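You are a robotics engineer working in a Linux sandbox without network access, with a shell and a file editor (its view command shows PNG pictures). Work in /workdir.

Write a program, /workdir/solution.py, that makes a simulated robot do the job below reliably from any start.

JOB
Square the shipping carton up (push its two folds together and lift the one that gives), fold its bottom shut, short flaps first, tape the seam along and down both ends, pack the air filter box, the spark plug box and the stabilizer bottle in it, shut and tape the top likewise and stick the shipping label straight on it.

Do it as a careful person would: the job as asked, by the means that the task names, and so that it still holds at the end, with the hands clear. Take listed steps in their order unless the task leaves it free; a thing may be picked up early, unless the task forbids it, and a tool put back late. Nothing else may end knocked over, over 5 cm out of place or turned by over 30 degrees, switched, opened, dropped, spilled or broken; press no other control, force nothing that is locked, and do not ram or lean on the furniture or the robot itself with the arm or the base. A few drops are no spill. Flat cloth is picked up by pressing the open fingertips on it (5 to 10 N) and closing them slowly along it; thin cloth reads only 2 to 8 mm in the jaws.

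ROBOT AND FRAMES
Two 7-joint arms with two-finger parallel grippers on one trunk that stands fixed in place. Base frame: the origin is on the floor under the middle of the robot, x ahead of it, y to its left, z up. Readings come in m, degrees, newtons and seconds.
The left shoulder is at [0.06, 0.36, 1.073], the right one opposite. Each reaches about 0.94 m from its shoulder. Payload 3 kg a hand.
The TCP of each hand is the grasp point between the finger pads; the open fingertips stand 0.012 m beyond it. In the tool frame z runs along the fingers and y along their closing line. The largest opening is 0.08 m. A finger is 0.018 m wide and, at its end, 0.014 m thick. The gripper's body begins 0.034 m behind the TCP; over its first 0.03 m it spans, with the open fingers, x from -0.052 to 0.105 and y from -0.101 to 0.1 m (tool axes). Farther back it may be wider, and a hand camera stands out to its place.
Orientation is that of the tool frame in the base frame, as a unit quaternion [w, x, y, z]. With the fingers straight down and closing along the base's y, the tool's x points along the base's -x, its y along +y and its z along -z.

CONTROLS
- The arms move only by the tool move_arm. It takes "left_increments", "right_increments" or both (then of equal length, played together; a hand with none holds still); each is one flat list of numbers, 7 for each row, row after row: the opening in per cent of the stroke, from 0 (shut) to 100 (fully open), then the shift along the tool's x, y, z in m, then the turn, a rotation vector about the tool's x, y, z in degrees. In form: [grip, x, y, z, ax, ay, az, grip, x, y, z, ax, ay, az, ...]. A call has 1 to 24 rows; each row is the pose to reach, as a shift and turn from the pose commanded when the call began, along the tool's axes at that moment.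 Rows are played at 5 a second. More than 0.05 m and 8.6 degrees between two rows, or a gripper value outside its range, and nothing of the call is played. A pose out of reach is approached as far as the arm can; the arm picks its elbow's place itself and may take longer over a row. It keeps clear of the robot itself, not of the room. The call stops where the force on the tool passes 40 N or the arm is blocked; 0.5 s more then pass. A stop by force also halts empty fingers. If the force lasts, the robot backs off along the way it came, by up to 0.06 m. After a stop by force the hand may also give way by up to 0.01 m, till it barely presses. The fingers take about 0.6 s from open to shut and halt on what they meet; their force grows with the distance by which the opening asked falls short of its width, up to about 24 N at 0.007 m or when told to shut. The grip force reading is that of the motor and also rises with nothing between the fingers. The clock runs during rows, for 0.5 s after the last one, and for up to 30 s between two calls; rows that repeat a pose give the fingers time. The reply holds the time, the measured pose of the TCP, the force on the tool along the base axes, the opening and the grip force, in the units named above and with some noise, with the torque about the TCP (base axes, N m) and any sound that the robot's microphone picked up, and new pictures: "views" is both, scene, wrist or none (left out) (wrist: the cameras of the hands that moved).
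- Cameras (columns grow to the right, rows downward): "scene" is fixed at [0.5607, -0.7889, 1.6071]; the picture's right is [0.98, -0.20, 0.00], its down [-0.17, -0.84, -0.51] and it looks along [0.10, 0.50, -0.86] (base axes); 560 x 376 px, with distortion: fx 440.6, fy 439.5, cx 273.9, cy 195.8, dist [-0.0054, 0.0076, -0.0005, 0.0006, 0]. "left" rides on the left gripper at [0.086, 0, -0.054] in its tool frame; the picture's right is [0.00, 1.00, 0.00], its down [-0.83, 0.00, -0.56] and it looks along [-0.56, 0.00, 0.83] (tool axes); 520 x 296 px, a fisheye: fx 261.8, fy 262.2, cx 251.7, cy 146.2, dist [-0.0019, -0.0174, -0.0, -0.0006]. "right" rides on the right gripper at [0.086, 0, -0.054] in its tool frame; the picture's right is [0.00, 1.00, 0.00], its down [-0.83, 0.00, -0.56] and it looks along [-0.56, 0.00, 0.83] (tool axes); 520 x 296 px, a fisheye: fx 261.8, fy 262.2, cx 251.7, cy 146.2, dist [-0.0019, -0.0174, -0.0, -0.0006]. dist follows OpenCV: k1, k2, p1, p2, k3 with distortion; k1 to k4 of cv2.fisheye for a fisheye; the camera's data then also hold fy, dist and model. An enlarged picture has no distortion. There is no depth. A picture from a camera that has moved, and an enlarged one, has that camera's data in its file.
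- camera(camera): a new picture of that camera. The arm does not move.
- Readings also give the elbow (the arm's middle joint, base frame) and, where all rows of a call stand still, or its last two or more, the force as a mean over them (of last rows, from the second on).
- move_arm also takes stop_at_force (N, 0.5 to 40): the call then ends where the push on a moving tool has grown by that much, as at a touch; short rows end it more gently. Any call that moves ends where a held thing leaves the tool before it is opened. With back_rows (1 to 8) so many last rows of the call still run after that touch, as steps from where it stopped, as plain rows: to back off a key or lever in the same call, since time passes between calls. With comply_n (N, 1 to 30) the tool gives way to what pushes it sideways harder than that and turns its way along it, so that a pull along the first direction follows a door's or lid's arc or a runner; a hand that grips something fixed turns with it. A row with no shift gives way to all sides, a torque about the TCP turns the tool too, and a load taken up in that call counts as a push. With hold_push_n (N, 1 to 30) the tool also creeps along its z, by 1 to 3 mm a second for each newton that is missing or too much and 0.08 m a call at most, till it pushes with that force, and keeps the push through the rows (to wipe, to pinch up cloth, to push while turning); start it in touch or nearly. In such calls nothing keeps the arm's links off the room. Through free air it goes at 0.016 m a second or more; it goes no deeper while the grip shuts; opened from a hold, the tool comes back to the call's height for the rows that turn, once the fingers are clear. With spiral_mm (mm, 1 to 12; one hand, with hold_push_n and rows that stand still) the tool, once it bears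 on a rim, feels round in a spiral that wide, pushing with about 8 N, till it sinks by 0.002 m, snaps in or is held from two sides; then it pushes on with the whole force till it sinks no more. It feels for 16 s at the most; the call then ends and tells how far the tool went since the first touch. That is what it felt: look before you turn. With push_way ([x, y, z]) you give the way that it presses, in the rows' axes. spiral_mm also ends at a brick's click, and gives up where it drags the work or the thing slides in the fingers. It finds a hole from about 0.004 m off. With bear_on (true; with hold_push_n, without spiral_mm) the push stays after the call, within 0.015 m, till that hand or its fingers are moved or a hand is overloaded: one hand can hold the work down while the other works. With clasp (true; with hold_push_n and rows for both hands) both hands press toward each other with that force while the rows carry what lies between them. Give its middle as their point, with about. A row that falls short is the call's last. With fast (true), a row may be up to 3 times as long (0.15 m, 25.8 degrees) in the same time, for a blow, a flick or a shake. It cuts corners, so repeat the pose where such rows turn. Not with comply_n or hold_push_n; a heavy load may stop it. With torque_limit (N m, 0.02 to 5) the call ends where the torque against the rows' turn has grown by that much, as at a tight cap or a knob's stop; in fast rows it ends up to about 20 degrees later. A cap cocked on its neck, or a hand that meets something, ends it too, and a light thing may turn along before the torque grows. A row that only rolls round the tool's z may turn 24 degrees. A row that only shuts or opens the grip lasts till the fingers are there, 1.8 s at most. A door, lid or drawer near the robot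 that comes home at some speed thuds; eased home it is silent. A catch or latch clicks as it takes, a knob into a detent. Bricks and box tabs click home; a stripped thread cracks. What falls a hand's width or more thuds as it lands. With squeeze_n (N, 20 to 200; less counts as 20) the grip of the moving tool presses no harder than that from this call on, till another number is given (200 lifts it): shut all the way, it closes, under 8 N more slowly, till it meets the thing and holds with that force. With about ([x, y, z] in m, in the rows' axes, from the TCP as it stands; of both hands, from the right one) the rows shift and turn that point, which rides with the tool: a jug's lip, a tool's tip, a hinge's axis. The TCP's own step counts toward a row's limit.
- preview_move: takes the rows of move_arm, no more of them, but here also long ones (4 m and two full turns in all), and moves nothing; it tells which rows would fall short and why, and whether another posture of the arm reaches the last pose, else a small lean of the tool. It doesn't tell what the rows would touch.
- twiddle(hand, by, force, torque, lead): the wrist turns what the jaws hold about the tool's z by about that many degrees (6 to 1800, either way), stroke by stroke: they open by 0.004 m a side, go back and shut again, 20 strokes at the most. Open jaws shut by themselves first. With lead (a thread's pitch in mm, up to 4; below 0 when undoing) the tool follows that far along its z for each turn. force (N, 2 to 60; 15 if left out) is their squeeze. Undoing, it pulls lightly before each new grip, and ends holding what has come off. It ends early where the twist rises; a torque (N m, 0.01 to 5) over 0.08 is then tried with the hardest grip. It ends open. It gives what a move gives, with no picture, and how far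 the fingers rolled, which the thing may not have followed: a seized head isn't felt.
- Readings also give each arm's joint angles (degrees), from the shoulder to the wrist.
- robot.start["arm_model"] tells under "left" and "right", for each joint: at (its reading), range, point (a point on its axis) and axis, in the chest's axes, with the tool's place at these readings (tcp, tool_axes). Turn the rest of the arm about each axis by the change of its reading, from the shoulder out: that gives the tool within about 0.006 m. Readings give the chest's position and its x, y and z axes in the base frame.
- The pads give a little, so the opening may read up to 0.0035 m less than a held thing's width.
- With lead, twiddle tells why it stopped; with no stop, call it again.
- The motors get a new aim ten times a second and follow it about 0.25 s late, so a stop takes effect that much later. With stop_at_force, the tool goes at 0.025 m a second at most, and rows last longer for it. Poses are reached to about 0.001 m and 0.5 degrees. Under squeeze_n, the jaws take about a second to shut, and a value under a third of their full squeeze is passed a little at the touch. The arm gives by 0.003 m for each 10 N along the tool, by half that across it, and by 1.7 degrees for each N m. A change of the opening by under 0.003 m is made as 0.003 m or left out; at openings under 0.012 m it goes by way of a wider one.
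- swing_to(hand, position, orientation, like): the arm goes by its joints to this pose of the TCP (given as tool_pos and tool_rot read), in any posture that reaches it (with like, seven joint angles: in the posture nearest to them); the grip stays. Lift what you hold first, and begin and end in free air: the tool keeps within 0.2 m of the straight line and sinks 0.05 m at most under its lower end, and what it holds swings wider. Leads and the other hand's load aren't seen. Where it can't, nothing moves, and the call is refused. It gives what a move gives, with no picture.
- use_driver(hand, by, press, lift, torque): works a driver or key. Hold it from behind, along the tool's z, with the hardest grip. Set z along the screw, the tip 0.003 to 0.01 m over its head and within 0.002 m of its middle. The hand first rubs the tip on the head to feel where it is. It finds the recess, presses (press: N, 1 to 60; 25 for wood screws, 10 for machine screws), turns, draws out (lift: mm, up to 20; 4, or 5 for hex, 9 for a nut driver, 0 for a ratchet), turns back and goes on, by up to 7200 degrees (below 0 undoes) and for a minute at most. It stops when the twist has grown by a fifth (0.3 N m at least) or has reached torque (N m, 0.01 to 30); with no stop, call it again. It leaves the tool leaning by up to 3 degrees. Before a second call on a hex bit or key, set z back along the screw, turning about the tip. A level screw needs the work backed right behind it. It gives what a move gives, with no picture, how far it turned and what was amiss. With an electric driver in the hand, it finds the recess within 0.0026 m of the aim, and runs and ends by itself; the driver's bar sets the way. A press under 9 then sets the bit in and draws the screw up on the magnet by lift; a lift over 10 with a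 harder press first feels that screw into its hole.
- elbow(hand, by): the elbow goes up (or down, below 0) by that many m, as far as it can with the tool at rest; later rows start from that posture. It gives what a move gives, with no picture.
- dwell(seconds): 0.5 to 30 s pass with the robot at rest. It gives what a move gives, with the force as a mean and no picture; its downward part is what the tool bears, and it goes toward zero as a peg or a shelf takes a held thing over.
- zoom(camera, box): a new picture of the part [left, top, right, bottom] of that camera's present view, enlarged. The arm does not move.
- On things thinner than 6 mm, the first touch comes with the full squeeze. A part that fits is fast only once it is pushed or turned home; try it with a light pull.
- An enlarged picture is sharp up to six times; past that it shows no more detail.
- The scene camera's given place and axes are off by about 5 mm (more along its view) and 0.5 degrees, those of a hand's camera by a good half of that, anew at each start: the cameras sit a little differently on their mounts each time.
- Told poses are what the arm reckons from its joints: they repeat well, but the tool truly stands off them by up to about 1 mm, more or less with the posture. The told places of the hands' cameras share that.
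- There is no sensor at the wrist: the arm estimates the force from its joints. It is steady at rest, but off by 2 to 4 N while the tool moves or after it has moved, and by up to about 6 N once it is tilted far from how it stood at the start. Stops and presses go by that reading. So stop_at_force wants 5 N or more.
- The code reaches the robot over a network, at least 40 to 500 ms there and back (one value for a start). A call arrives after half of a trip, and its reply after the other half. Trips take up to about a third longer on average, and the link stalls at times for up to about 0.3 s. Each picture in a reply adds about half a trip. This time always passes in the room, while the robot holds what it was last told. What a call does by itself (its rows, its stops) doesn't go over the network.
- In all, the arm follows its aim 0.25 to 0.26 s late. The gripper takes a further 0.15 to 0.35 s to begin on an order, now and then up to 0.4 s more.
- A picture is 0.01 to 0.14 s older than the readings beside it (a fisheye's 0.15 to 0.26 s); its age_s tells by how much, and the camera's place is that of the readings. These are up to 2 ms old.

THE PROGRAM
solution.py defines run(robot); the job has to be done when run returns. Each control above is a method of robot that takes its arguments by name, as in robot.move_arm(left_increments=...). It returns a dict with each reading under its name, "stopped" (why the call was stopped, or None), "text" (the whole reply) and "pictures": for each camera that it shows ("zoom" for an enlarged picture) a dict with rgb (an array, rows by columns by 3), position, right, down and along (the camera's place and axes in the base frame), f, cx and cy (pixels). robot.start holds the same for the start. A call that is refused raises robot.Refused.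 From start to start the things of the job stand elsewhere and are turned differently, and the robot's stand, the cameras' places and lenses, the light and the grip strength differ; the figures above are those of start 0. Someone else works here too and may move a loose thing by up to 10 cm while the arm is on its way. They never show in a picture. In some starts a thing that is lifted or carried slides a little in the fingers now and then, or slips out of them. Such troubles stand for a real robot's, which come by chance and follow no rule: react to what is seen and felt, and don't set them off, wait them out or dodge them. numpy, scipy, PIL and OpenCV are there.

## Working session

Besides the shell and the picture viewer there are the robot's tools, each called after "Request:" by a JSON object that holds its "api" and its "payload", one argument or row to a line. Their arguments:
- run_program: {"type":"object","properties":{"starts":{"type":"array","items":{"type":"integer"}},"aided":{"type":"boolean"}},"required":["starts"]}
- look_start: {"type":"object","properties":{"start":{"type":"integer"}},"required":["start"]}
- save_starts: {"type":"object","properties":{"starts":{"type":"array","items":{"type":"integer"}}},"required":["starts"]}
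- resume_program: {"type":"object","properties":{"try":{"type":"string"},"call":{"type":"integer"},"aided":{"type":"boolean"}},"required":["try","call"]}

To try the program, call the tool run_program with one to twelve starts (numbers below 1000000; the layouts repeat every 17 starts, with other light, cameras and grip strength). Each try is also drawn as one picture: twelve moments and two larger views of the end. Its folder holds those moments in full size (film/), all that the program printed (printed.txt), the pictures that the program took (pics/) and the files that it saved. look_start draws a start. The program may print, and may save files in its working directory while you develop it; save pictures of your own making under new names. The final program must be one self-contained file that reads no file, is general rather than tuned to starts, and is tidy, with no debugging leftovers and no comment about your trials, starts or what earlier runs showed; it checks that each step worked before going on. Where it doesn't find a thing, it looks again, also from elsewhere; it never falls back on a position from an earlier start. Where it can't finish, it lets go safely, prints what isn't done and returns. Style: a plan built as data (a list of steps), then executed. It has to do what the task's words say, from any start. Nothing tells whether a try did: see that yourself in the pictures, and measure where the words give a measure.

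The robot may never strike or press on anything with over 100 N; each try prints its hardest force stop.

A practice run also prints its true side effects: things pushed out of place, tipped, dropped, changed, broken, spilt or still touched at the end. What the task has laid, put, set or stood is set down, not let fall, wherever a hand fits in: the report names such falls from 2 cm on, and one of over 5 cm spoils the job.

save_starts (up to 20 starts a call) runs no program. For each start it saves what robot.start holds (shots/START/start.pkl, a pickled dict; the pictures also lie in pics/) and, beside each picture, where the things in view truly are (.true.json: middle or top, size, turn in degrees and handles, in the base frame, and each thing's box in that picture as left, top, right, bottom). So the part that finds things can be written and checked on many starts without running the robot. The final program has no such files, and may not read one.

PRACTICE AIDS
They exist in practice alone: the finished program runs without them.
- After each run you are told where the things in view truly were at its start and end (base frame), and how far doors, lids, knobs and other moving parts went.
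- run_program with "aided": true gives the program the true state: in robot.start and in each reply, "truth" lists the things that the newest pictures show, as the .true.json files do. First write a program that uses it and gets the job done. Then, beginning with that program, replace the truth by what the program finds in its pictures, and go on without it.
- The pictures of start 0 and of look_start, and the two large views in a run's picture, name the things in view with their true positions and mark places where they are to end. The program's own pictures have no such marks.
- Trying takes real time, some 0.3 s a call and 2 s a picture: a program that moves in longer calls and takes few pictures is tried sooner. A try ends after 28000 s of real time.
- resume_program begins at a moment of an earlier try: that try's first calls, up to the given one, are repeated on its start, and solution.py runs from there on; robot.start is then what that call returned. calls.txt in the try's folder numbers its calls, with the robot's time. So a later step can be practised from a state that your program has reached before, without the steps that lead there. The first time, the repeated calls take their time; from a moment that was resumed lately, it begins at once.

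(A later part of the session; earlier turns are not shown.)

```bash
cd /workdir && cat src/k_job.py
```

```text
# ---------------------------------------------------------------- taking hold of things

# The hand's pose in the frame of the thing, with the opening to come with; the width between the jaws;
# and whether the thing can be packed with this grasp.
Grasp = namedtuple("Grasp", "pose width packs", defaults=[False])
# How to move a good: the hand, its grasp, the good at its new place, and the points that all this takes up.
Relay = namedtuple("Relay", "hand grasp place room")
GENTLE, FIRM = 20, 200


def grasps(thing):
    """The ways to take a good from above, the best first."""
    body, top = thing.solids()[0], thing.skin()[:, 2].max()
    flat = [k for k in range(3) if abs(body.R[2, k]) < 0.5]
    if body.round and flat == [0, 1]:
        lines = [(heading(turn), 0.025, top, 0) for turn in range(0, 180, 20)]
    else:
        lines = [(body.R[:, k], 2 * body.half[j], top - 0.012 if body.round else top + 0.002, body.half[k] - 0.018)
                 for k, j in (flat, flat[::-1]) if body.half[j] < 0.035 and not (body.round and j == 2)]
    ways = itertools.product((0, 14, -14), (0, 0.9, -0.9), (PACKING_LEAN, 0, -16, 32, 45), (0.024, 0.012), lines, (1, -1))
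    return [Grasp(relative(thing.pose, Pose(at_height(body.c, z - abs(roll) * 0.0001) + share * slack * line,
                                            rot(line, roll) @ aim(-blend(Z, -sign * line, lean), sign * line),
                                            grip_for(width + spare))),
                  width, lean == PACKING_LEAN and not share and not roll and top < TABLE + 0.085)
            for roll, share, lean, spare, (line, width, z, slack), sign in ways if slack > 0 or not (share or roll)]


def seen_gun_grasp(view, hand_pose):
    """How the hand holds the gun, which may have slid or turned in the jaws, by where a picture shows its roller."""
    def underside(grasp):
        gun = compose(hand_pose, inverse(grasp))
        return [block(gun.p + gun.R @ (ROLLER + 0.003 * X), gun.R, 0.0043, 0.002, TAPE / 2)]

    candidates = [Pose(GUN_GRASP.p - slide * X, rot(Y, turn) @ GUN_GRASP.R, 0)
                  for slide in np.arange(-0.015, 0.0155, 0.0015) for turn in np.arange(-8, 8.1, 0.5)]
    contrast, best = max((view.stands_out(underside(grasp), orange)[0], i) for i, grasp in enumerate(candidates))
    require(contrast > 0.35, "the tape gun has turned in the jaws")
    return candidates[best]


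def elbow_room(thing, grasp):
    """The points that the hand takes up as it comes down to a grasp."""
    points = placed(hand_shape(grasp.pose.grip), compose(thing.pose, grasp.pose))
    return np.vstack([points, points + 0.04 * Z])


# ---------------------------------------------------------------- the job

class Packer:
    """Carries out the steps of the plan."""

    def __init__(self, robot):
        self.rig = Rig(robot)
        self.bench = Bench(self.rig)
        self.places, self.held, self.guesses = {}, {}, ()
        self.flat, self.open_carton, self.label, self.fixed = None, None, None, np.inf
        self.gun_home, self.unbroken, self.passes = None, None, 0
        first_packing = next(i for i, step in enumerate(PLAN) if step.action is Packer.pack)
        self.sweeps = {step: None for step in PLAN[:first_packing + 1] if step.strokes}

    def work(self, plan):
        for i, step in enumerate(plan):
            if not self.accomplish(step):
                with contextlib.suppress(Trouble):
                    self.recover()
                print("Not done:", "; ".join(step.goal for step in plan[i:]))
                return
        print("Done.")

    def accomplish(self, step):
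        """Whether a step could be done, at the first attempt or a later one."""
        for attempt in range(ATTEMPTS):
            try:
                if attempt:
                    self.recover()
                step.action(self, step)
            except Trouble as trouble:
                print(f"Trouble with '{step.goal}': {trouble}")
            else:
                if step.action is not Packer.pack:
                    self.sweeps.pop(step, None)
                self.guesses = ()
                return True
        return False

    def survey(self, _):
        self.bench.survey()
        self.flat = self.bench.carton

    def choose_places(self):
        """Choose where the carton is to stand for each step, unless the feeder and the gun are where they were."""
        fixed = np.vstack([self.bench.things[name].skin() for name in (FEEDER, GUN)])
        if np.abs(fixed - self.fixed).max() < 0.02:
            return
        steps = [step for step in PLAN if step.strokes]
        carton, self.fixed, self.open_carton = self.flat, fixed, None
        for i, step in enumerate(steps):
            if step.strokes is carrying:
                last = next((j for j in range(i + 1, len(steps)) if steps[j].strokes is carrying), len(steps))
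                self.places[step] = Station(self.bench, carton, steps[i:last + 1]).best_place()
            to = self.outcome(step, carton)
            if step in self.sweeps:
                self.sweeps[step] = sweep(step.strokes(carton, to), carton, to)
            if step.action is Packer.pack:
                self.open_carton = to
            carton = to

    def arrange(self, _):
        """Put the goods by, out of the carton's way and within reach, until they are packed."""
        self.choose_places()
        for name in GOODS:
            if not self.later_grasp(self.bench.things[name], HANDS, GOODS, 0.003):
                self.move_good(name)
        for name in self.near(np.vstack(list(self.sweeps.values())), 0.018):
            self.move_good(name)

    def outcome(self, step, carton):
        """How the carton should be after a step."""
        return carton.posed(self.places[step].c, self.places[step].M) if step in self.places else step.after(carton)

    # ---- loose things

    def has_room(self, hand, thing, grasp, boxes, spare=0.0):
        pose, points = compose(thing.pose, grasp.pose), elbow_room(thing, grasp)
        return (self.rig.arms[hand].stretch(pose.p, pose.R[:, 2]) < STRETCH - 0.005 - spare
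                and points[:, 2].min() > TABLE + 0.004 and clearance(points, boxes) > 0.005 + spare)

    def reaches(self, hand, thing, grasp, boxes, spare=0.0):
        pose = compose(thing.pose, grasp.pose)
        return self.rig.best_ease(hand, [shifted(pose, 0.07 * Z), pose], boxes) > 9 + 500 * spare

    def later_grasp(self, thing, hands, absent=(), spare=0.0):
        """A grasp for when the carton stands open: the right hand's to pack a good, or the left's to hand it over."""
        boxes = self.bench.solids(thing.name, *absent) + self.open_carton.bulk()
        return next((grasp for hand in hands[::-1] for grasp in grasps(thing) if (grasp.packs or hand == "left")
                     and all(test(hand, thing, grasp, boxes, spare) for test in (self.has_room, self.reaches))), None)

    def relay(self, name, hands, keep_clear, *absent):
        """How to move a good to a free place from which one of the hands can take it later, if there is any."""
        thing, front, shoulder = self.bench.things[name], self.bench.front, self.rig.arms["right"].shoulder
        others = self.bench.solids(name, *absent)
        boxes = others + self.bench.carton.bulk()
        ways = [(hand, grasp) for grasp in grasps(thing) for hand in HANDS if self.has_room(hand, thing, grasp, boxes)]
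        reached = functools.cache(lambda i: self.reaches(ways[i][0], thing, ways[i][1], boxes))
        places = [thing.moved(x - thing.c[0], y - thing.c[1], turn)
                  for x in np.arange(front + 0.03, 0.89, 0.025) for y in np.arange(-0.5, 0.23, 0.025)
                  for turn in ((0, 45, -45, 90, -90) if name != BOTTLE else (0, 90, -90))]
        places.sort(key=lambda place: np.linalg.norm(place.c - thing.c) + angle_between(place.M, thing.M) / 900
                    + 4 * max(np.linalg.norm((place.c - shoulder)[:2]) - 0.76, 0))
        for place in places if any(map(reached, range(len(ways)))) else ():
            points = np.vstack([rim(solid) for solid in place.solids()])
            if (points[:, 0].min() > front + 0.01 and clearance(points, others) > 0.03
                    and clearance(keep_clear, place.solids()) > 0.025
                    and (later := self.later_grasp(place, hands, absent, 0.008))):
                for i, (hand, grasp) in enumerate(ways):
                    if self.has_room(hand, place, grasp, boxes) and reached(i) and self.reaches(hand, place, grasp, boxes):
                        return Relay(hand, grasp, place, np.vstack([points, elbow_room(thing, grasp),
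                                                                    elbow_room(place, grasp), elbow_room(place, later)]))
        return None

    def move_good(self, name, hands=HANDS, wanted=(), staying=()):
        """Move a good out of the way and off the wanted points; where others hem it in, move those first."""
        keep_clear, staying = np.vstack([*self.sweeps.values(), *wanted]), (name, *staying)
        loose = [good for good in GOODS if good not in staying]
        choices = [(hands, ()), (hands, loose)] if wanted or len(hands) == 1 else [(HANDS[1:], ()), (hands, ()), (hands, loose)]
        relay = next(filter(None, (self.relay(name, hands, keep_clear, *absent) for hands, absent in choices)), None)
        require(relay, f"the {name} cannot be moved")
        for good in self.near(relay.room, 0.005, *staying):
            self.move_good(good, HANDS, (*wanted, relay.room), staying)
        self.take(relay.hand, name, relay.grasp)
        self.put(relay.hand, shifted(compose(relay.place.pose, relay.grasp.pose), 0.0005 * Z))
        self.bench.review([self.bench.view(relay.hand)])

    def near(self, points, margin, *without):
        """The goods that lie near some points."""
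        things = self.bench.things
        return (name for name in GOODS
                if name in things and name not in without and clearance(points, things[name].solids()) < margin)

    def make_room(self, points, margin):
        for name in self.near(points, margin):
            self.move_good(name, HANDS, [points])

    def take(self, hand, name, grasp, lift=0.06):
        rig, bench = self.rig, self.bench
        planned = compose(bench.things[name].pose, grasp.pose)
        bench.go(hand, shifted(planned, 0.07 * Z), [planned])
        bench.doubted.add(name)
        require(bench.confirm(name, [bench.view(hand)]), f"the {name} is not where it was")
        pose = compose(bench.things[name].pose, grasp.pose)
        rig.move(**{hand: [shifted(pose, 0.06 * Z), shifted(pose, 0.025 * Z)]}, hold=0)
        require(not rig.move(**{hand: pose}, step=0.005, stop_at_force=9), f"the hand met something at the {name}")
        rig.set_grip(hand, 0, squeeze_n=GENTLE if name in GOODS else FIRM)
        require(abs(rig.gap(hand) + 0.0015 - grasp.width) < 0.005, f"the {name} is not between the jaws")
        bench.doubted.remove(name)
        thing = bench.things.pop(name)
        self.held[hand] = thing, grasp
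        rig.load[hand] = (thing.skin() - pose.p) @ pose.R
        rig.move(**{hand: shifted(rig.told[hand], lift * Z)}, step=0.012)

    def put(self, hand, pose, above=0.03, rise=0.07, early=1.0):
        """Set down what a hand holds, with the hand at a pose and opening to that pose's grip."""
        rig, shut = self.rig, gripping(pose, 0)
        if above:
            self.bench.go(hand, shifted(shut, above * Z), [shut])
            rig.move(**{hand: shifted(shut, 0.018 * Z)}, hold=0)
        rig.move(**{hand: shut}, step=0.005, stop_at_force=6)
        require(rig.told[hand].p[2] < pose.p[2] + early, "something is in the way")
        rig.set_grip(hand, pose.grip)
        self.drop_from_mind(hand)
        rig.move(**{hand: shifted(rig.told[hand], rise * Z)}, hold=2)

    def drop_from_mind(self, hand):
        """Note that a hand no longer holds its thing, which is thought to be where it was let go."""
        thing, grasp = self.held.pop(hand)
        self.rig.load[hand] = np.zeros((0, 3))
        there = compose(self.rig.told[hand], inverse(grasp.pose))
        turn = bearing((there.R @ thing.M.T)[:, 0])
        self.bench.things[thing.name] = thing.moved(*(there.p - thing.c)[:2], turn)
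        self.bench.doubted.add(thing.name)

    def pack(self, step):
        bench, name = self.bench, step.subject
        if name not in bench.packed:
            self.get_ready(step)
            self.open_carton = bench.carton
            if not (grasp := self.later_grasp(bench.things[name], ["right"])):
                self.move_good(name, ["right"])
                grasp = self.later_grasp(bench.things[name], ["right"])
            require(grasp, f"the {name} cannot be taken up")
            taken_at = compose(bench.things[name].pose, grasp.pose).p[2]
            self.take("right", name, grasp)
            pose = lowering(bench.carton, self.slot(name), taken_at)
            self.put("right", gripping(pose, grip_for(grasp.width + 0.014)), 0.18, 0.18, 0.02)
            bench.review([bench.view("right")])
        require(name in bench.packed, f"the {name} is not in the carton")

    def slot(self, name):
        """Where to let a good go; the bottle needs the floor and goes where it is farthest from the boxes."""
        carton, slot = self.bench.carton, SLOTS[name]
        boxes = [solid for good in self.bench.packed.values() for solid in good.solids()]
        alongs = np.arange(-0.019, 0.0195, 0.002) if name == BOTTLE else [slot.along]
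        return slot._replace(along=max(alongs, key=lambda along: clearance(
            at_height(carton.c + along * carton.a, FLOOR + 0.01), boxes) - 0.1 * abs(along - slot.along)))

    # ---- the carton

    def play(self, strokes):
        rig, lift = self.rig, dict.fromkeys(HANDS, 0.0)
        for stroke in strokes:
            paths = {hand: [shifted(pose, lift[hand] * Z) for pose in path] for hand, path in zip(HANDS, stroke) if path}
            options = dict(squeeze_n=FIRM, **({"stop_at_force": stroke.limit} if stroke.limit else {}))
            require(not rig.move(**paths, step=stroke.step, turn=stroke.turn, hold=stroke.hold, **options), "the flaps jam")
            for hand in paths if stroke.gauge else ():
                lift[hand] = np.clip(placed(fingers(60), rig.pose(hand))[:, 2].min() - TABLE, -0.002, 0.002)

    def perform(self, strokes):
        """Take the hands to where some strokes begin, and play them."""
        paths = {hand: path_of(hand, strokes) for hand in HANDS if path_of(hand, strokes)}
        if len(paths) == 2:
            self.bench.go_both(paths)
        else:
            (hand, path), = paths.items()
            self.bench.go(hand, path[0], path)
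        self.play(strokes[1:])

    def get_ready(self, step):
        """See to it that what a step builds on still holds, and that the carton stands where the step is done."""
        self.choose_places()
        earlier = PLAN[:PLAN.index(step)][::-1]
< truncated lines 273-281 >
..."""
        bench = self.bench
        if not step.done(bench.carton, self.outcome(step, bench.carton)):
            self.get_ready(step)
            carton, to = bench.carton, self.outcome(step, bench.carton)
            strokes = step.strokes(carton, to)
            self.make_room(sweep(strokes, carton, to), 0.006)
            self.guesses = to, carton
            self.perform(strokes)
            bench.look(to, carton)
            require(step.done(bench.carton, to), f"could not {step.goal}")

    # ---- taping

    def feel(self, pose, way, force, by_ear=False):
        """Move the right hand on from a pose in small steps till it pushes so hard, or the tape is heard to take.

        Gives how far it went and how hard it pushes.
        """
        rig, gone = self.rig, 0.0
        rig.move(right=pose, step=0.006, hold=3)
        idle = rig.force("right")
        while (push := (idle - rig.force("right")) @ way) < force and not (by_ear and "rip" in rig.heard):
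            require(gone < 0.033, "the tape gun does not meet the carton")
            gone += 0.003 if push < 1.5 else 0.0015
            rig.move(right=shifted(pose, gone * way), hold=3)
        return gone, push

    def run_tape(self, carton):
        """With the gun in the right hand: up the far wall, along the seam, down the near wall, and cut.

        True if the tape was heard to run on both walls and not to break before the cut.
        """
        rig, grasp = self.rig, GUN_GRASP

        def gun(along, height, tilt):
            return compose(rolling(carton, along, height, tilt), grasp)

        self.perform(straddling(carton))
        carton = self.bench.carton = carton.folded(LONG, 90)
        rig.travel("right", gun(-0.14, 0.03, -10), self.bench.obstacles(), path_of("right", taping(carton, carton)))
        grasp = seen_gun_grasp(self.bench.view("left"), rig.pose("right"))
        rig.move(right=[gun(-0.14, 0.03, -10), gun(-0.14, -0.042, -10)], turn=4)
        rig.listen()
        wall = -0.127 + self.feel(gun(-0.131, -0.042, -10), -carton.a, 7, by_ear=True)[0]
        rig.move(right=[gun(wall, -0.042, -10), gun(wall, -0.022, -10)], step=0.004)
        sounds = [rig.listen()]
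        rig.move(right=[gun(wall, 0.004, -10), gun(wall + 0.004, 0.015, -10)], step=0.004, hold=0)
        gone, push = self.feel(gun(-0.098, 0.016, -10), -Z, 8)
        grasp = shifted(grasp, (gone - 0.00036 * push - 0.006) * X)
        rig.move(right=compose(pressing(carton, 0, -10, 11), grasp), step=0.005)
        over, straddle = holding_down(carton, -0.02), rig.told["left"]
        rig.move(left=[shifted(straddle, 0.03 * Z), gripping(shifted(straddle, 0.04 * Z + 0.07 * carton.n), 100),
                       shifted(over, 0.04 * Z + 0.06 * carton.n), over])
        rig.move(left=holding_down(carton, 0.014), step=0.005)
        rig.move(right=[compose(pressing(carton, *at), grasp) for at in ((0.06, -10, 11), (0.1, -15, 10), (0.107, -15, 8))]
                 + [gun(0.118, 0.01, -25), gun(0.129, 0.006, -45), gun(0.131, -0.014, -60)], step=0.006, turn=3)
        wall = 0.133 - self.feel(gun(0.133, -0.028, -60), carton.a, 4.5)[0]
        sounds.append(rig.listen())
        rig.move(right=gun(wall, -0.046, -60), step=0.004)
        sounds.append(rig.listen())
        for tilt in (-48, -42, -38, -34):
            rig.move(right=gun(wall, -0.046, tilt), step=0.004, turn=3, hold=2)
            if "snap" in rig.listen():
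                break
        rig.move(right=[gun(0.15, -0.032, -45), gun(0.15, 0.05, -45)])
        rig.move(left=[over, shifted(over, 0.06 * Z + 0.06 * carton.n)])
        return all("rip" in sound and "snap" not in sound for sound in sounds)

    def take_gun(self, pose, lift):
        gun = self.bench.things[GUN]
        self.take("right", GUN, Grasp(relative(gun.pose, pose), 0.022), lift)
        self.gun_home = self.gun_home or self.held["right"][0]

    def slide_gun(self, to):
        """Pull or push the gun over the table by the end of its handle."""
        self.take_gun(by_the_tail(self.bench.things[GUN], 20, -1), 0)
        self.rig.move(right=gripping(by_the_tail(to, 20, -1), 0), step=0.01, turn=3)
        self.put("right", by_the_tail(to, 20, -1), 0)

    def topple_gun(self):
        """Push the gun over, if there is room so that its right side comes up."""
        bench, gun = self.bench, self.bench.things[GUN]
        way = -unit(at_height(gun.M[:, 2], 0))
        if clearance(gun.solids()[2].c + 0.085 * way, bench.obstacles(GUN)) < 0.05 or (gun.c + 0.085 * way)[1] < -0.85:
            way = -way
        path = toppling(gun, way, unit(at_height(self.rig.arms["right"].shoulder - gun.c, 0)))
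        self.perform([Stroke(right=path[:1]), Stroke(right=path[1:], step=0.008, limit=15)])
        bench.things[GUN] = gun.moved(*0.06 * way[:2], 0)
        bench.seek(GUN)

    def relay_gun(self, to):
        """Lift the gun by the end of its handle, so that it hangs, and lay it down at a place, right side up."""
        bench, rig, gun = self.bench, self.rig, self.bench.things[GUN]
        boxes, flip = bench.obstacles(GUN), np.sign(gun.M[2, 2])
        ways = [(by_the_tail(gun, lean, side), side * flip) for side, leans in ((-1, (20, 0, -15)), (1, (20, 0, 40))) for lean in leans]
        room, (pose, side) = best_of(
            (min(rig.best_ease("right", [shifted(pose, 0.33 * Z), pose], boxes), rig.best_ease("right", laying_gun(to, side), boxes),
                 2000 * clearance(placed(hand_shape(70), pose), boxes), 20), (pose, side)) for pose, side in ways)
        require(room > 2, "the tape gun lies out of reach")
        self.take_gun(pose, 0.33)
        rig.load["right"], path, last = HANGING_GUN, laying_gun(to, side), by_the_tail(to, 20, side)
        bench.go("right", path[0], path)
        self.held["right"] = to, Grasp(relative(to.pose, last), 0.022)
        rig.move(right=path, step=0.012, turn=3)
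        self.put("right", last, 0)
        bench.seek(GUN)

    def return_gun(self):
        """See to it that the gun lies where it was taken from, wherever and however it may have fallen."""
        bench, home = self.bench, self.gun_home
        if home and not is_at(bench.things[GUN], home, 2):
            if not is_at(bench.things[GUN], home, 8):
                bench.seek(GUN)
            if abs(bench.things[GUN].M[2, 2]) < 0.5:
                self.topple_gun()
                require(abs(bench.things[GUN].M[2, 2]) > 0.5, "the tape gun still stands on edge")
            (self.slide_gun if is_at(bench.things[GUN], home, 8) else self.relay_gun)(home)
            require(is_at(bench.things[GUN], home, 3), "the tape gun is not back in its place")
        self.gun_home = None

    def tape(self, step):
        bench, arm = self.bench, self.rig.arms["right"]
        if self.unbroken is None:
            self.return_gun()
            self.get_ready(step)
            near = bench.things[GUN]
            while arm.stretch(*compose(near.pose, Pose(GUN_GRASP.p, GUN_GRASP.R[:, 2]))[:2]) > STRETCH - 0.01:
                near = near.moved(*0.01 * unit((arm.shoulder - near.c)[:2]), 0)
            if near is not bench.things[GUN]:
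                self.slide_gun(near)
            pose = compose(bench.things[GUN].pose, gripping(GUN_GRASP, 70))
            self.take_gun(pose, 0.06)
            self.guesses = bench.carton.folded(range(4), 90), bench.carton
            self.unbroken = self.run_tape(bench.carton)
            self.put("right", shifted(compose(self.held["right"][0].pose, gripping(GUN_GRASP, 70)), 0.001 * Z), 0.04)
        self.return_gun()
        views = bench.look(bench.carton.folded(range(4), 90))
        taped, unbroken, self.unbroken, self.passes = is_taped(views, bench.carton), self.unbroken, None, self.passes + 1
        if not taped:
            bench.carton = bench.carton.folded(LONG, 45)
        require(taped and (unbroken or self.passes > 2), "the tape does not run from wall to wall")
        bench.carton, self.passes = step.after(bench.carton), 0

    # ---- the label

    def peel_label(self):
        """Pinch the label's free end with the left hand and draw it off the feeder."""
        rig, bench = self.rig, self.bench
        bench.unwatched.discard(FEEDER)
        bench.seek(FEEDER)
        feeder = bench.things[FEEDER]
        ahead = feeder.M[:, 0]
        pinch = Pose(feeder.c - 0.049 * ahead + 0.009 * Z, aim(blend(ahead, -Z, 32), -feeder.M[:, 1]), 40)
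        self.make_room(np.vstack([placed(hand_shape(40), shifted(pinch, -back * ahead)) for back in (0, 0.05)]), 0.006)
        bench.go("left", shifted(pinch, -0.05 * ahead), [pinch])
        require(not rig.move(left=pinch, step=0.005, stop_at_force=9), "the hand met something at the feeder")
        rig.set_grip("left", 0, squeeze_n=FIRM)
        bench.unwatched.add(FEEDER)
        rig.move(left=[shifted(rig.told["left"], up * Z - back * ahead) for up, back in ((0.05, 0.025), (0.1, 0.1))], step=0.007)

    def lay_label(self, _):
        rig, bench = self.rig, self.bench
        if FEEDER in bench.unwatched and not len(rig.load["left"]) and self.laid_label():
            return
        if not len(rig.load["left"]):
            self.peel_label()
            rig.load["left"] = HANGING_LABEL
        carton = bench.carton
        path = laying(carton)
        bench.go("left", path[0], path)
        rig.move(left=path, step=0.005, turn=3, hold=4)
        rig.load["left"] = np.zeros((0, 3))
        loose = gripping(shifted(path[-1], 0.003 * blend(Z, carton.a, 46)), 10)
        rig.move(left=loose, hold=5)
        rig.move(left=shifted(loose, -0.04 * blend(carton.a, -Z, 20)), step=0.005)
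        require(self.laid_label(), "the label is not on the carton")

    def laid_label(self):
        """The label on the carton's top, if it is seen there."""
        views = self.bench.look(self.bench.carton)
        carton = self.bench.carton
        places = [label_place(carton) + along * carton.a - across * carton.n for along in (0, -0.05, 0.05) for across in (0, 0.05)]
        likeness, self.label = find(LABEL, views, places, carton.c[2] + OUTER[2])
        return likeness > LIKELY

    def press_label(self, _):
        """Press the label down bit by bit with both fingertips, and see that it lies straight."""
        rig, label = self.rig, self.label
        R = level(wrap(bearing(label.M[:, 0]), 180)) @ DOWN
        press = [Pose(label.c + along * R[:, 0] + (FINGERTIP[2] + up) * Z, R, 40)
                 for along in 0.017 * np.array([0, 1, 2, 3, -1, -2, -3]) for up in (0.007, -0.004, -0.004, -0.004, 0.007)]
        self.bench.go("right", shifted(press[0], 0.01 * Z), press)
        rig.move(right=press, step=0.006)
        require(self.laid_label() and abs(wrap(bearing(self.label.M[:, 0]) - self.bench.carton.yaw, 180)) < 8,
                "the label does not lie straight")

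    def withdraw(self, _):
        for hand in HANDS:
            self.bench.park(hand)

    def back_off(self, hand):
        """Whether an empty hand could let go and draw back."""
        rig, pose = self.rig, self.rig.told[hand]
        with contextlib.suppress(Trouble):
            if hand not in self.held and pose.p[2] < TABLE + 0.29:
                pose = gripping(pose, max(pose.grip, grip_for(rig.gap(hand) + 0.02)))
                rig.move(**{hand: pose}, hold=4)
                rig.move(**{hand: [backed(pose, 0.04), shifted(backed(pose, 0.04), 0.04 * Z)]}, step=0.01)
            return True
        return False

    def recover(self):
        """Get the hands clear after trouble, and look at the table again."""
        rig, bench = self.rig, self.bench
        if rig.load["left"] is HANGING_LABEL and rig.gap("left") > 0.0001:
            rig.settle("left")
            return
        for hand in HANDS:
            rig.settle(hand)
            if hand in self.held and rig.gap(hand) < self.held[hand][1].width - 0.008:
                self.drop_from_mind(hand)
            if hand not in self.held:
                rig.load[hand] = np.zeros((0, 3))
        for hand in [hand for hand in HANDS if not self.back_off(hand)]:
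            self.back_off(hand)
        for hand, (thing, grasp) in list(self.held.items()):
            rig.move(**{hand: shifted(rig.told[hand], 0.08 * Z)}, step=0.01)
            self.put(hand, shifted(compose(thing.pose, grasp.pose), 0.001 * Z))
        if bench.carton:
            bench.look(bench.carton, *self.guesses)


# ---------------------------------------------------------------- the plan

# For the steps with the carton: their strokes, the carton after them, the test that they are done,
# and the strokes of an earlier step whose work has to hold.
Step = namedtuple("Step", "goal action strokes after done needs subject", defaults=[None] * 5)
LYING, ACROSS, ALONG, TOPPLED = frame(-Y, Z), level(-90), level(0), frame(-Z, -Y)


def is_at(carton, to, slack=1):
    return np.linalg.norm(carton.c - to.c) < 0.012 * slack and angle_between(carton.M, to.M) < 4 * slack


def carry(goal, stance, needs=None):
    return Step(goal, Packer.handle, carrying, lambda carton: carton.posed(carton.c, stance), is_at, needs)


def fold(goal, strokes, which, angle, least, most, needs=None):
    return Step(goal, Packer.handle, strokes, lambda carton: carton.folded(which, angle),
                lambda carton, _: all(least <= carton.flaps[k] <= most for k in which), needs)


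def closing(end):
    return [fold(f"fold the short {end} flaps in", creasing_short, SHORT, 88, 83, 110),
            carry(f"turn the carton to fold the long {end} flaps", ALONG),
            fold(f"fold the long {end} flaps over them", creasing_long, LONG, 45, 30, 100),
            Step(f"tape the {end} seam", Packer.tape, taping,
                 lambda carton: carton.folded(range(4), 90).reversed() if end == "bottom" else carton.folded(range(4), 90))]


PLAN = [
    Step("look the table over", Packer.survey),
    Step("clear a place to work", Packer.arrange),
    carry("lay the flat carton straight", LYING),
    Step("square the carton up", Packer.handle, squaring, squared,
         lambda carton, _: abs(carton.skew - 90) < 5 or carton.u[2] > 0.9),
    carry("stand it bottom up", ACROSS, squaring),
    *closing("bottom"),
    carry("tip it on one end", TOPPLED),
    carry("stand it on its bottom", ACROSS),
    fold("spread the short top flaps", spreading_short, SHORT, -43, -90, -25),
    carry("turn the carton for packing", ALONG),
    fold("spread the long top flaps", spreading_long, LONG, -47, -90, -36),
    *(Step(f"pack the {name}", Packer.pack, packing, lambda carton: carton, subject=name) for name in GOODS),
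    fold("raise the long top flaps", raising_long, LONG, -15, -28, 8),
    carry("turn the carton to fold the short top flaps", ACROSS),
    *closing("top"),
    Step("lay the label on the top", Packer.lay_label, labelling, lambda carton: carton),
    Step("press the label down", Packer.press_label),
    Step("take the hands away", Packer.withdraw)]
ATTEMPTS = 5


def run(robot):
    Packer(robot).work(PLAN)
```

```bash
cd /workdir && sed -n 268,286p src/k_job.py; cat src/j_bench.py; cat src/g_things.py
```

```text
    def get_ready(self, step):
        """See to it that what a step builds on still holds, and that the carton stands where the step is done."""
        self.choose_places()
        earlier = PLAN[:PLAN.index(step)][::-1]
        if step.needs:
            self.handle(next(other for other in earlier if other.strokes is step.needs))
        if step.strokes is not carrying and (self.bench.carton.skew < 12 or step.strokes is not squaring):
            placing = next(other for other in earlier if other.strokes is carrying)
            if not placing.done(self.bench.carton, self.outcome(placing, self.bench.carton), 2):
                self.handle(placing)

    def handle(self, step):
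        """Carry the carton, or work on it where it stands."""
        bench = self.bench
        if not step.done(bench.carton, self.outcome(step, bench.carton)):
            self.get_ready(step)
            carton, to = bench.carton, self.outcome(step, bench.carton)
            strokes = step.strokes(carton, to)


# ---------------------------------------------------------------- keeping track of the table

PARKED = {"left": Pose(np.array([0.42, 0.42, 1.08]), DOWN, 100), "right": Pose(np.array([0.42, -0.62, 1.08]), DOWN, 100)}
# x, y, z and twist of the stops from which each hand's camera surveys the table
SURVEY = {"right": [(0.53, -0.33, 1.08, 0), (0.64, -0.15, 1.02, -70), (0.68, -0.52, 1.02, 70), (0.62, -0.56, 1.0, 0)],
          "left": [(0.56, -0.22, 1.03, 15), (0.66, -0.06, 1.02, -80), (0.64, 0.06, 1.0, 0)]}
SURE_OF_CARTON = 0.42


def looking(target, towards, distance, dip):
    """The hand whose camera looks at a target from so far, toward a bearing and down by an angle."""
    R = aim(blend(heading(towards), -Z, dip + 34), -heading(towards))
    return Pose(target - distance * blend(heading(towards), -Z, dip) - R @ [0.086, 0, -0.054], R, 100)


class Bench:
    """What is known of the table, kept up to date with the hands' cameras."""

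    def __init__(self, rig):
        self.rig = rig
        self.mounts = {hand: np.zeros(6) for hand in HANDS}
        self.carton, self.front = None, None
        self.things, self.packed = {}, {}
        self.doubted, self.unwatched = set(), {LEAFLET}

    def solids(self, *without):
        return [solid for name, thing in self.things.items() if name not in without for solid in thing.solids()]

    def obstacles(self, *without):
        return self.solids(*without) + (self.carton.bulk() if self.carton else [])

    def park(self, hand):
        if np.linalg.norm(self.rig.told[hand].p - PARKED[hand].p) > 0.01:
            self.rig.travel(hand, PARKED[hand], self.obstacles())

    def go(self, hand, pose, then=()):
        """Take one hand to a pose, after parking the other one if that is in its way."""
        points = [self.rig.outline(hand, stage) for stage in densify([pose, *then])]
        beyond = (pose.p[1] - self.rig.told[OTHER[hand]].p[1]) * (1 if hand == "right" else -1)
        if beyond > -0.15 or clearance(np.vstack(points), self.rig.other_hand(hand)) < 0.04:
            self.park(OTHER[hand])
        self.rig.travel(hand, pose, self.obstacles(), then)

    def go_both(self, paths, boxes=()):
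        """Take both hands to where their paths begin; the right one first if it is on the left one's side."""
        crossed = self.rig.told["right"].p[1] > paths["left"][0].p[1] - 0.22
        for hand in HANDS[::-1] if crossed else HANDS:
            self.rig.travel(hand, paths[hand][0], self.obstacles() + list(boxes), paths[hand][1:])

    def view(self, hand, pose=None):
        if pose:
            self.go(hand, pose)
        picture = self.rig.call("camera", camera=hand)["pictures"][hand]
        return View(picture, gripping(self.rig.pose(hand), grip_for(self.rig.gap(hand))), self.mounts[hand],
                    self.rig.other_hand(hand))

    def survey(self):
        """Find the flat carton, the table's edge and the other things, and how the cameras sit on the hands."""
        self.carton, self.things = None, {}
        offset = np.random.default_rng(int(self.rig.reading["clock"])).uniform(-0.03, 0.03, 3) * [1, 1, 0]
        views = []
        for hand, stops in SURVEY.items():
            self.park(OTHER[hand])
            views += [self.view(hand, Pose(np.array(stop[:3]) + offset, level(stop[3]) @ DOWN, 100)) for stop in stops]
        _, flat = find_carton(views, [lying(SHARED + [0.04, -0.07, 0], -90, 2)], (0.16, 0.22), 50)
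        flat = lying(flat.c, flat.yaw, 2)

        def model(v):
            self.mounts["left"][:], self.mounts["right"][:] = v[3:9], v[9:]
            return flat.moved(*v[:3]).solids()

        best = fit(views, model, np.zeros(15), [0.02, 0.02, 5] + ([0.003] * 3 + [0.0055] * 3) * 2,
                   reaches=(9, 7, 5, 3, 2, 2), noise=4)
        shares = [agreement([view], model(best)) for view in views]
        require(all(share > 0.35 for share, count in shares if count > 60), "the flat carton is not clearly seen")
        self.carton = flat.moved(*best[:3])
        self.front = table_front([view.behind(self.carton.solids()) for view in views])
        likeness, leaflet = find(LEAFLET, views, [np.array([1.05, -0.3, TABLE + 0.04])])
        if likeness > LIKELY:
            self.things[LEAFLET] = leaflet
        for name in (FEEDER, GUN, *GOODS):
            self.seek(name, views)

    def confirm(self, name, views):
        """Whether the pictures show a thing about where it is thought to be; its place is then corrected."""
        views = [view.behind(self.obstacles(name)) for view in views]
        match = snapped(views, self.things[name])
        if match.likeness(views) > LIKELY:
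            self.things[name] = match
        return self.things[name] is match

    def locate(self, name, views):
        """Whether the pictures show a thing in the open carton or anywhere on the table."""
        if self.is_inside(name, views):
            return True
        views = [view.behind(self.obstacles(name)) for view in views]
        match = snapped(views, self.things[name]) if name in self.things else None
        likeness = match.likeness(views) if match else 0
        if likeness < CERTAIN:
            likeness, match = best_of([(likeness + 0.05, match), find(name, views, coloured_places(name, views))])
        found = likeness > LIKELY and match.c[0] < FARTHEST
        if found:
            self.things[name] = match
        return found

    def is_inside(self, name, views):
        """Whether the pictures show a good in the open carton; it then counts as packed."""
        carton = self.carton
        if name not in GOODS or carton.far_flaps.min() < 90 or carton.u[2] < 0.9 or carton.flaps.max() > 0:
            return False
        views = [view.behind(carton.solids()) for view in views]
        places = [place for place in coloured_places(name, views, FLOOR)
                  if distance_to(Box(carton.c, carton.M, HALF), place) < 0 and any(view.sees(place[None]) for view in views)]
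        match = find(name, views, places, FLOOR)[1]
        if match:
            self.packed[name] = match
            self.things.pop(name, None)
        return bool(match)

    def seek(self, name, views=()):
        """Find a thing in the given pictures, or else look for it: where it was, and then all over the table."""
        if views and self.locate(name, views):
            return
        last = self.things[name].c if name in self.things else at_height(SHARED, TABLE)
        targets = [np.array([x, y, TABLE]) for x in (0.62, 0.82) for y in (-0.7, -0.48, -0.26, -0.04, 0.18)]
        for target in sorted([last] + targets, key=lambda target: np.linalg.norm(target - last)):
            hand = HANDS[int(target[1] < -0.1)]
            pose = looking(at_height(target, TABLE), bearing(target - self.rig.arms[hand].shoulder), 0.4, 54)
            while clearance(self.rig.outline(hand, pose), self.obstacles()) < 0.03:
                pose = shifted(pose, 0.03 * Z)
            with contextlib.suppress(Trouble):
                if self.locate(name, [self.view(hand, pose)]):
                    return
        raise Trouble(f"the {name} is not to be seen")

    def look(self, *guesses):
        """Find the carton, which should be in one of the guessed states, from both sides; then check the rest."""
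        self.carton, before = guesses[0], self.carton
        if any(abs(guess.n[2]) > 0.9 for guess in guesses):
            guesses += tuple(lying(before.c, -90, skew) for skew in (2, 25, 40, 55, 70))
        for aside, distance in (60, 0.48), (35, 0.55), (80, 0.5):
            self.go_both({hand: [looking(guesses[0].c, towards, distance, 44)]
                          for hand, towards in zip(HANDS, (-aside, aside))}, before.bulk())
            for hand in HANDS:
                self.rig.straighten(hand)
            views = [self.view(hand) for hand in HANDS]
            behind = [view.behind(self.solids()) for view in views]
            share, carton = fitted_carton(behind, guesses[0])
            if share < SURE_OF_CARTON + 0.1:
                share, carton = best_of([(share, carton), find_carton(behind, guesses, 0.13, 45)])
            if share > SURE_OF_CARTON:
                self.carton = carton
                self.review(views)
                return views
        self.carton = before
        raise Trouble("the carton is not clearly seen")

    def review(self, views):
        """Look for the things that are in doubt, and for those that the pictures should show and don't."""
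        for name, thing in self.things.items():
            points = np.vstack([rim(solid) for solid in thing.solids()[:thing.kind.painted]])
            clear = [view.behind(self.obstacles(name)) for view in views if np.linalg.norm(view.p - thing.c) < 0.65]
            clear = [view for view in clear if view.sees(points).mean() > 0.85]
            if clear and name not in self.unwatched and max(thing.likeness(clear), snapped(clear, thing).likeness(clear)) < 0.45:
                self.doubted.add(name)
        for name in sorted(self.doubted):
            self.seek(name, views)
            self.doubted.remove(name)


# ---------------------------------------------------------------- the things on the table

UPRIGHT = np.eye(3)
ON_EDGE, ON_END = frame(X, Z), frame(Z, Y)
AIR_FILTER, SPARK_PLUG, BOTTLE = GOODS = "air filter box", "spark plug box", "stabilizer bottle"
GUN, FEEDER, LABEL, LEAFLET = "tape gun", "label feeder", "shipping label", "leaflet"
LEAFLET_SLOPE = blend(X, Z, 62)
FARTHEST = 0.97  # beyond this x stands the leaflet, with pictures of the things on it
ROLLER = np.array([0.143, -0.053, 0.0])
LIKELY, CERTAIN = 0.7, 1.15  # likenesses of a thing to what the pictures show

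# solids, of which the first `painted` have the colour; stances as (axes, height); yaws to try;
# how far the thing's middle may lie from a spot of its colour
Kind = namedtuple("Kind", "solids painted paint stances yaws span", defaults=[0.03])


def white(r, g, b):
    return (b > 1.3) & (b > 0.78 * r)


def orange(r, g, b):
    return (b < 0.33 * r) & (g < 0.72 * r)


KINDS = {
    AIR_FILTER: Kind([block(0 * X, UPRIGHT, 0.0575, 0.027, 0.016)], 1, lambda r, g, b: b > 1.7 * r,
                     [(UPRIGHT, 0.016), (ON_EDGE, 0.027), (ON_END, 0.0575)], (0, 45, 90, 135)),
    SPARK_PLUG: Kind([block(0 * X, UPRIGHT, 0.045, 0.013, 0.013)], 1, lambda r, g, b: (b < 0.42 * g) & (g > 0.72 * r),
                     [(UPRIGHT, 0.013), (ON_END, 0.045)], (0, 45, 90, 135)),
    BOTTLE: Kind([drum(-0.015 * Z, UPRIGHT, 0.021, 0.0245), drum(0.032 * Z, UPRIGHT, 0.0125, 0.0075)], 1,
                 lambda r, g, b: (g > 1.3 * r) & (g > 1.2 * b),
                 [(UPRIGHT, 0.0395), (ON_END, 0.021)], range(0, 360, 45)),
    GUN: Kind([Box(np.array([-0.09, -0.0155, 0]), frame(Y, Z), np.array([0.012, 0.018, 0.063]), True),
               drum([0.036, 0.01, 0.0245], UPRIGHT, 0.038, 0.0005), drum([0.036, 0.01, -0.001], UPRIGHT, 0.0535, 0.025),
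               drum(ROLLER, UPRIGHT, 0.0123, 0.026)], 2, lambda r, g, b: (r > 2.1 * g) & (r > 2 * b) & (b > 0.6 * g),
              [(UPRIGHT, 0.029), (rot(Y, -3.8) @ frame(X, -Y), 0.027), (rot(Y, -6.5) @ ON_EDGE, 0.046),
               (rot(Y, -20.5) @ frame(X, -Z), 0.05)], (0, 45, -45, 90, -90, 135, -135, 180), 0.11),
    FEEDER: Kind([block(0 * X, UPRIGHT, 0.057, 0.038, 0.0002), block([0.026, 0, -0.038], UPRIGHT, 0.059, 0.06, 0.037)],
                 1, white, [(UPRIGHT, 0.075)], (-45, 0, 45)),
    LABEL: Kind([block(0 * X, UPRIGHT, 0.057, 0.038, 0.0002)], 1, white, [(UPRIGHT, 0)], (0, 45, 90, 135)),
    LEAFLET: Kind([block(0 * X, frame(LEAFLET_SLOPE, Y), 0.1485, 0.21, 0.0005)], 1, white,
                  [(UPRIGHT, 0.1485 * LEAFLET_SLOPE[2])], (0,), (0.12, 0.2))}


class Thing:
    """A rigid thing of a known kind, with its middle c and its axes M."""

    def __init__(self, name, c, M):
        self.name, self.c, self.M = name, np.array(c, float), M
        self.kind, self.pose = KINDS[name], Pose(self.c, M)

    def moved(self, dx, dy, turn):
        return Thing(self.name, self.c + [dx, dy, 0], level(turn) @ self.M)

    def solids(self):
        return [s._replace(c=self.c + self.M @ s.c, R=self.M @ s.R) for s in self.kind.solids]

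    def skin(self):
        return np.vstack([skin(solid) for solid in self.solids()])

    def likeness(self, views):
        """How well the pictures bear the thing out, by its outline and its colour: about 1.4 at best."""
        solids = self.solids()
        share, count = agreement(views, solids, 0.004)
        contrast, pixels = np.array([view.stands_out(solids[:self.kind.painted], self.kind.paint) for view in views]).T
        return share * count / (count + 10) + contrast @ np.sqrt(pixels) / (np.sqrt(pixels).sum() + 1e-9)


def snapped(views, thing, spacing=0.004):
    """The thing shifted and turned a little, till it lies on the pictures' edges."""
    return thing.moved(*fit(views, lambda v: thing.moved(*v).solids(), [0, 0, 0], [0.01, 0.01, 6], spacing))


def best_of(matches):
    return max(matches, key=lambda match: match[0])


def find(name, views, places, base=TABLE):
    """The best match for a thing near any of the places, and its likeness; off the table, only in its usual stance."""
    kind, matches = KINDS[name], [(0, None)]
    stances = kind.stances if base == TABLE else kind.stances[:1]
    size = np.ptp(Thing(name, 0 * X, UPRIGHT).skin(), axis=0).max()
    turns = np.linspace(-22.5, 22.5, int(size / 0.016) + 2)
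    for (M, height), yaw, place in itertools.product(stances, kind.yaws, places):
        near = [view for view in views if view.sees(place + 0.02 * np.array([X, -X, Y, -Y])).sum() > 1]
        near = sorted(near, key=lambda view: np.linalg.norm(view.p - place))[:3]
        thing = Thing(name, at_height(place, base + height), level(yaw) @ M)
        if not near or (name == BOTTLE and M is UPRIGHT and yaw) or (name == GUN and best_of(matches)[0] > CERTAIN):
            continue
        for shift in scan(near, thing.solids(), thing.c, kind.span, turns, 1 + (size > 0.2), 0.005, size / 20):
            match = snapped(near, thing.moved(*shift))
            matches.append((match.likeness(near), match))
    return best_of(matches)


def coloured_places(name, views, base=TABLE):
    """The places within the arms' reach that show a thing's colour."""
    kind, places = KINDS[name], []
    for view in views:
        for spot in view.spots(kind.paint, base + kind.stances[0][1]):
            if 0.5 < spot[0] < FARTHEST and -0.9 < spot[1] < 0.35 and all(np.linalg.norm(spot - place) > 0.03 for place in places):
                places.append(spot)
    return places


def table_front(views):
    """The x of the table's front edge."""
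    edge = block([0.54, -0.25, TABLE], UPRIGHT, 0.0002, 0.45, 0.0002)
    return edge.c[0] + scan(views, [edge], edge.c, (0.1, 0), np.arange(-5, 5.1, 0.5), 1, 0.003)[0][0]


def flap_angle(views, carton, k):
    """The angle at which the pictures show a flap."""
    solids, scores = carton.solids(), {}
    for angle in range(-75, 103, 3):
        solids[4 + k] = carton.flap_panel(k, angle)
        scores[angle] = (sum((view.support(*view.outline(solids, 0.008, [4 + k])[2:]) - CHANCE).sum() for view in views)
                         - 0.06 * min(abs(angle - carton.flaps[k]), 50))
    return max(scores, key=scores.get)


def fitted_carton(views, carton):
    """The carton as the pictures show it, if it is nearly as given, and how well they bear it out."""
    def varied(v):
        changed = carton.moved(*v[:3]).changed(skew=carton.skew + v[3], flaps=carton.flaps + flaps_free * v[4:])
        return changed.posed(changed.c, changed.M)

    flaps_free = carton.u[2] > 0.9 and not carton.is_shut()
    for flap_spread in (6, 4) if flaps_free else (4,):
        carton = varied(fit(views, lambda v: varied(v).solids(), np.zeros(8), [0.01, 0.01, 5, 4] + [flap_spread] * 4))
        if flap_spread == 6:
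            for k in LONG + SHORT:
                if k in LONG or carton.flaps[2:].min() < 25:
                    carton = carton.folded([k], flap_angle(views, carton, k))
    share, count = agreement(views, carton.solids())
    return share * count / (count + 20), carton


def find_carton(views, guesses, span, turn):
    """The best match for the carton, in one of the guessed states and within a span and a turn of it."""
    return best_of(fitted_carton(views, guess.moved(*shift)) for guess in guesses
                   for shift in scan(views, guess.solids(), guess.c, span, np.arange(-turn, turn + 1, 2.5), 2))


def is_taped(views, carton):
    """Whether the pictures show the tape's colour all along the seam: less blue in it than in the card beside it."""
    def blueness(view, across):
        line = [carton.c + OUTER[2] * Z + along * carton.a + across * carton.n for along in np.linspace(-0.1, 0.1, 21)]
        r, _, b = view.lookup(cv2.GaussianBlur(view.rgb, (0, 0), 0.8), view.project(np.array(line))).T
        return b / (r + 1)

    return np.any([np.maximum(blueness(view, -0.01), blueness(view, 0.01))
                   < 0.75 * np.median([blueness(view, -0.05), blueness(view, 0.05)]) for view in views], 0).mean() > 0.9
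```

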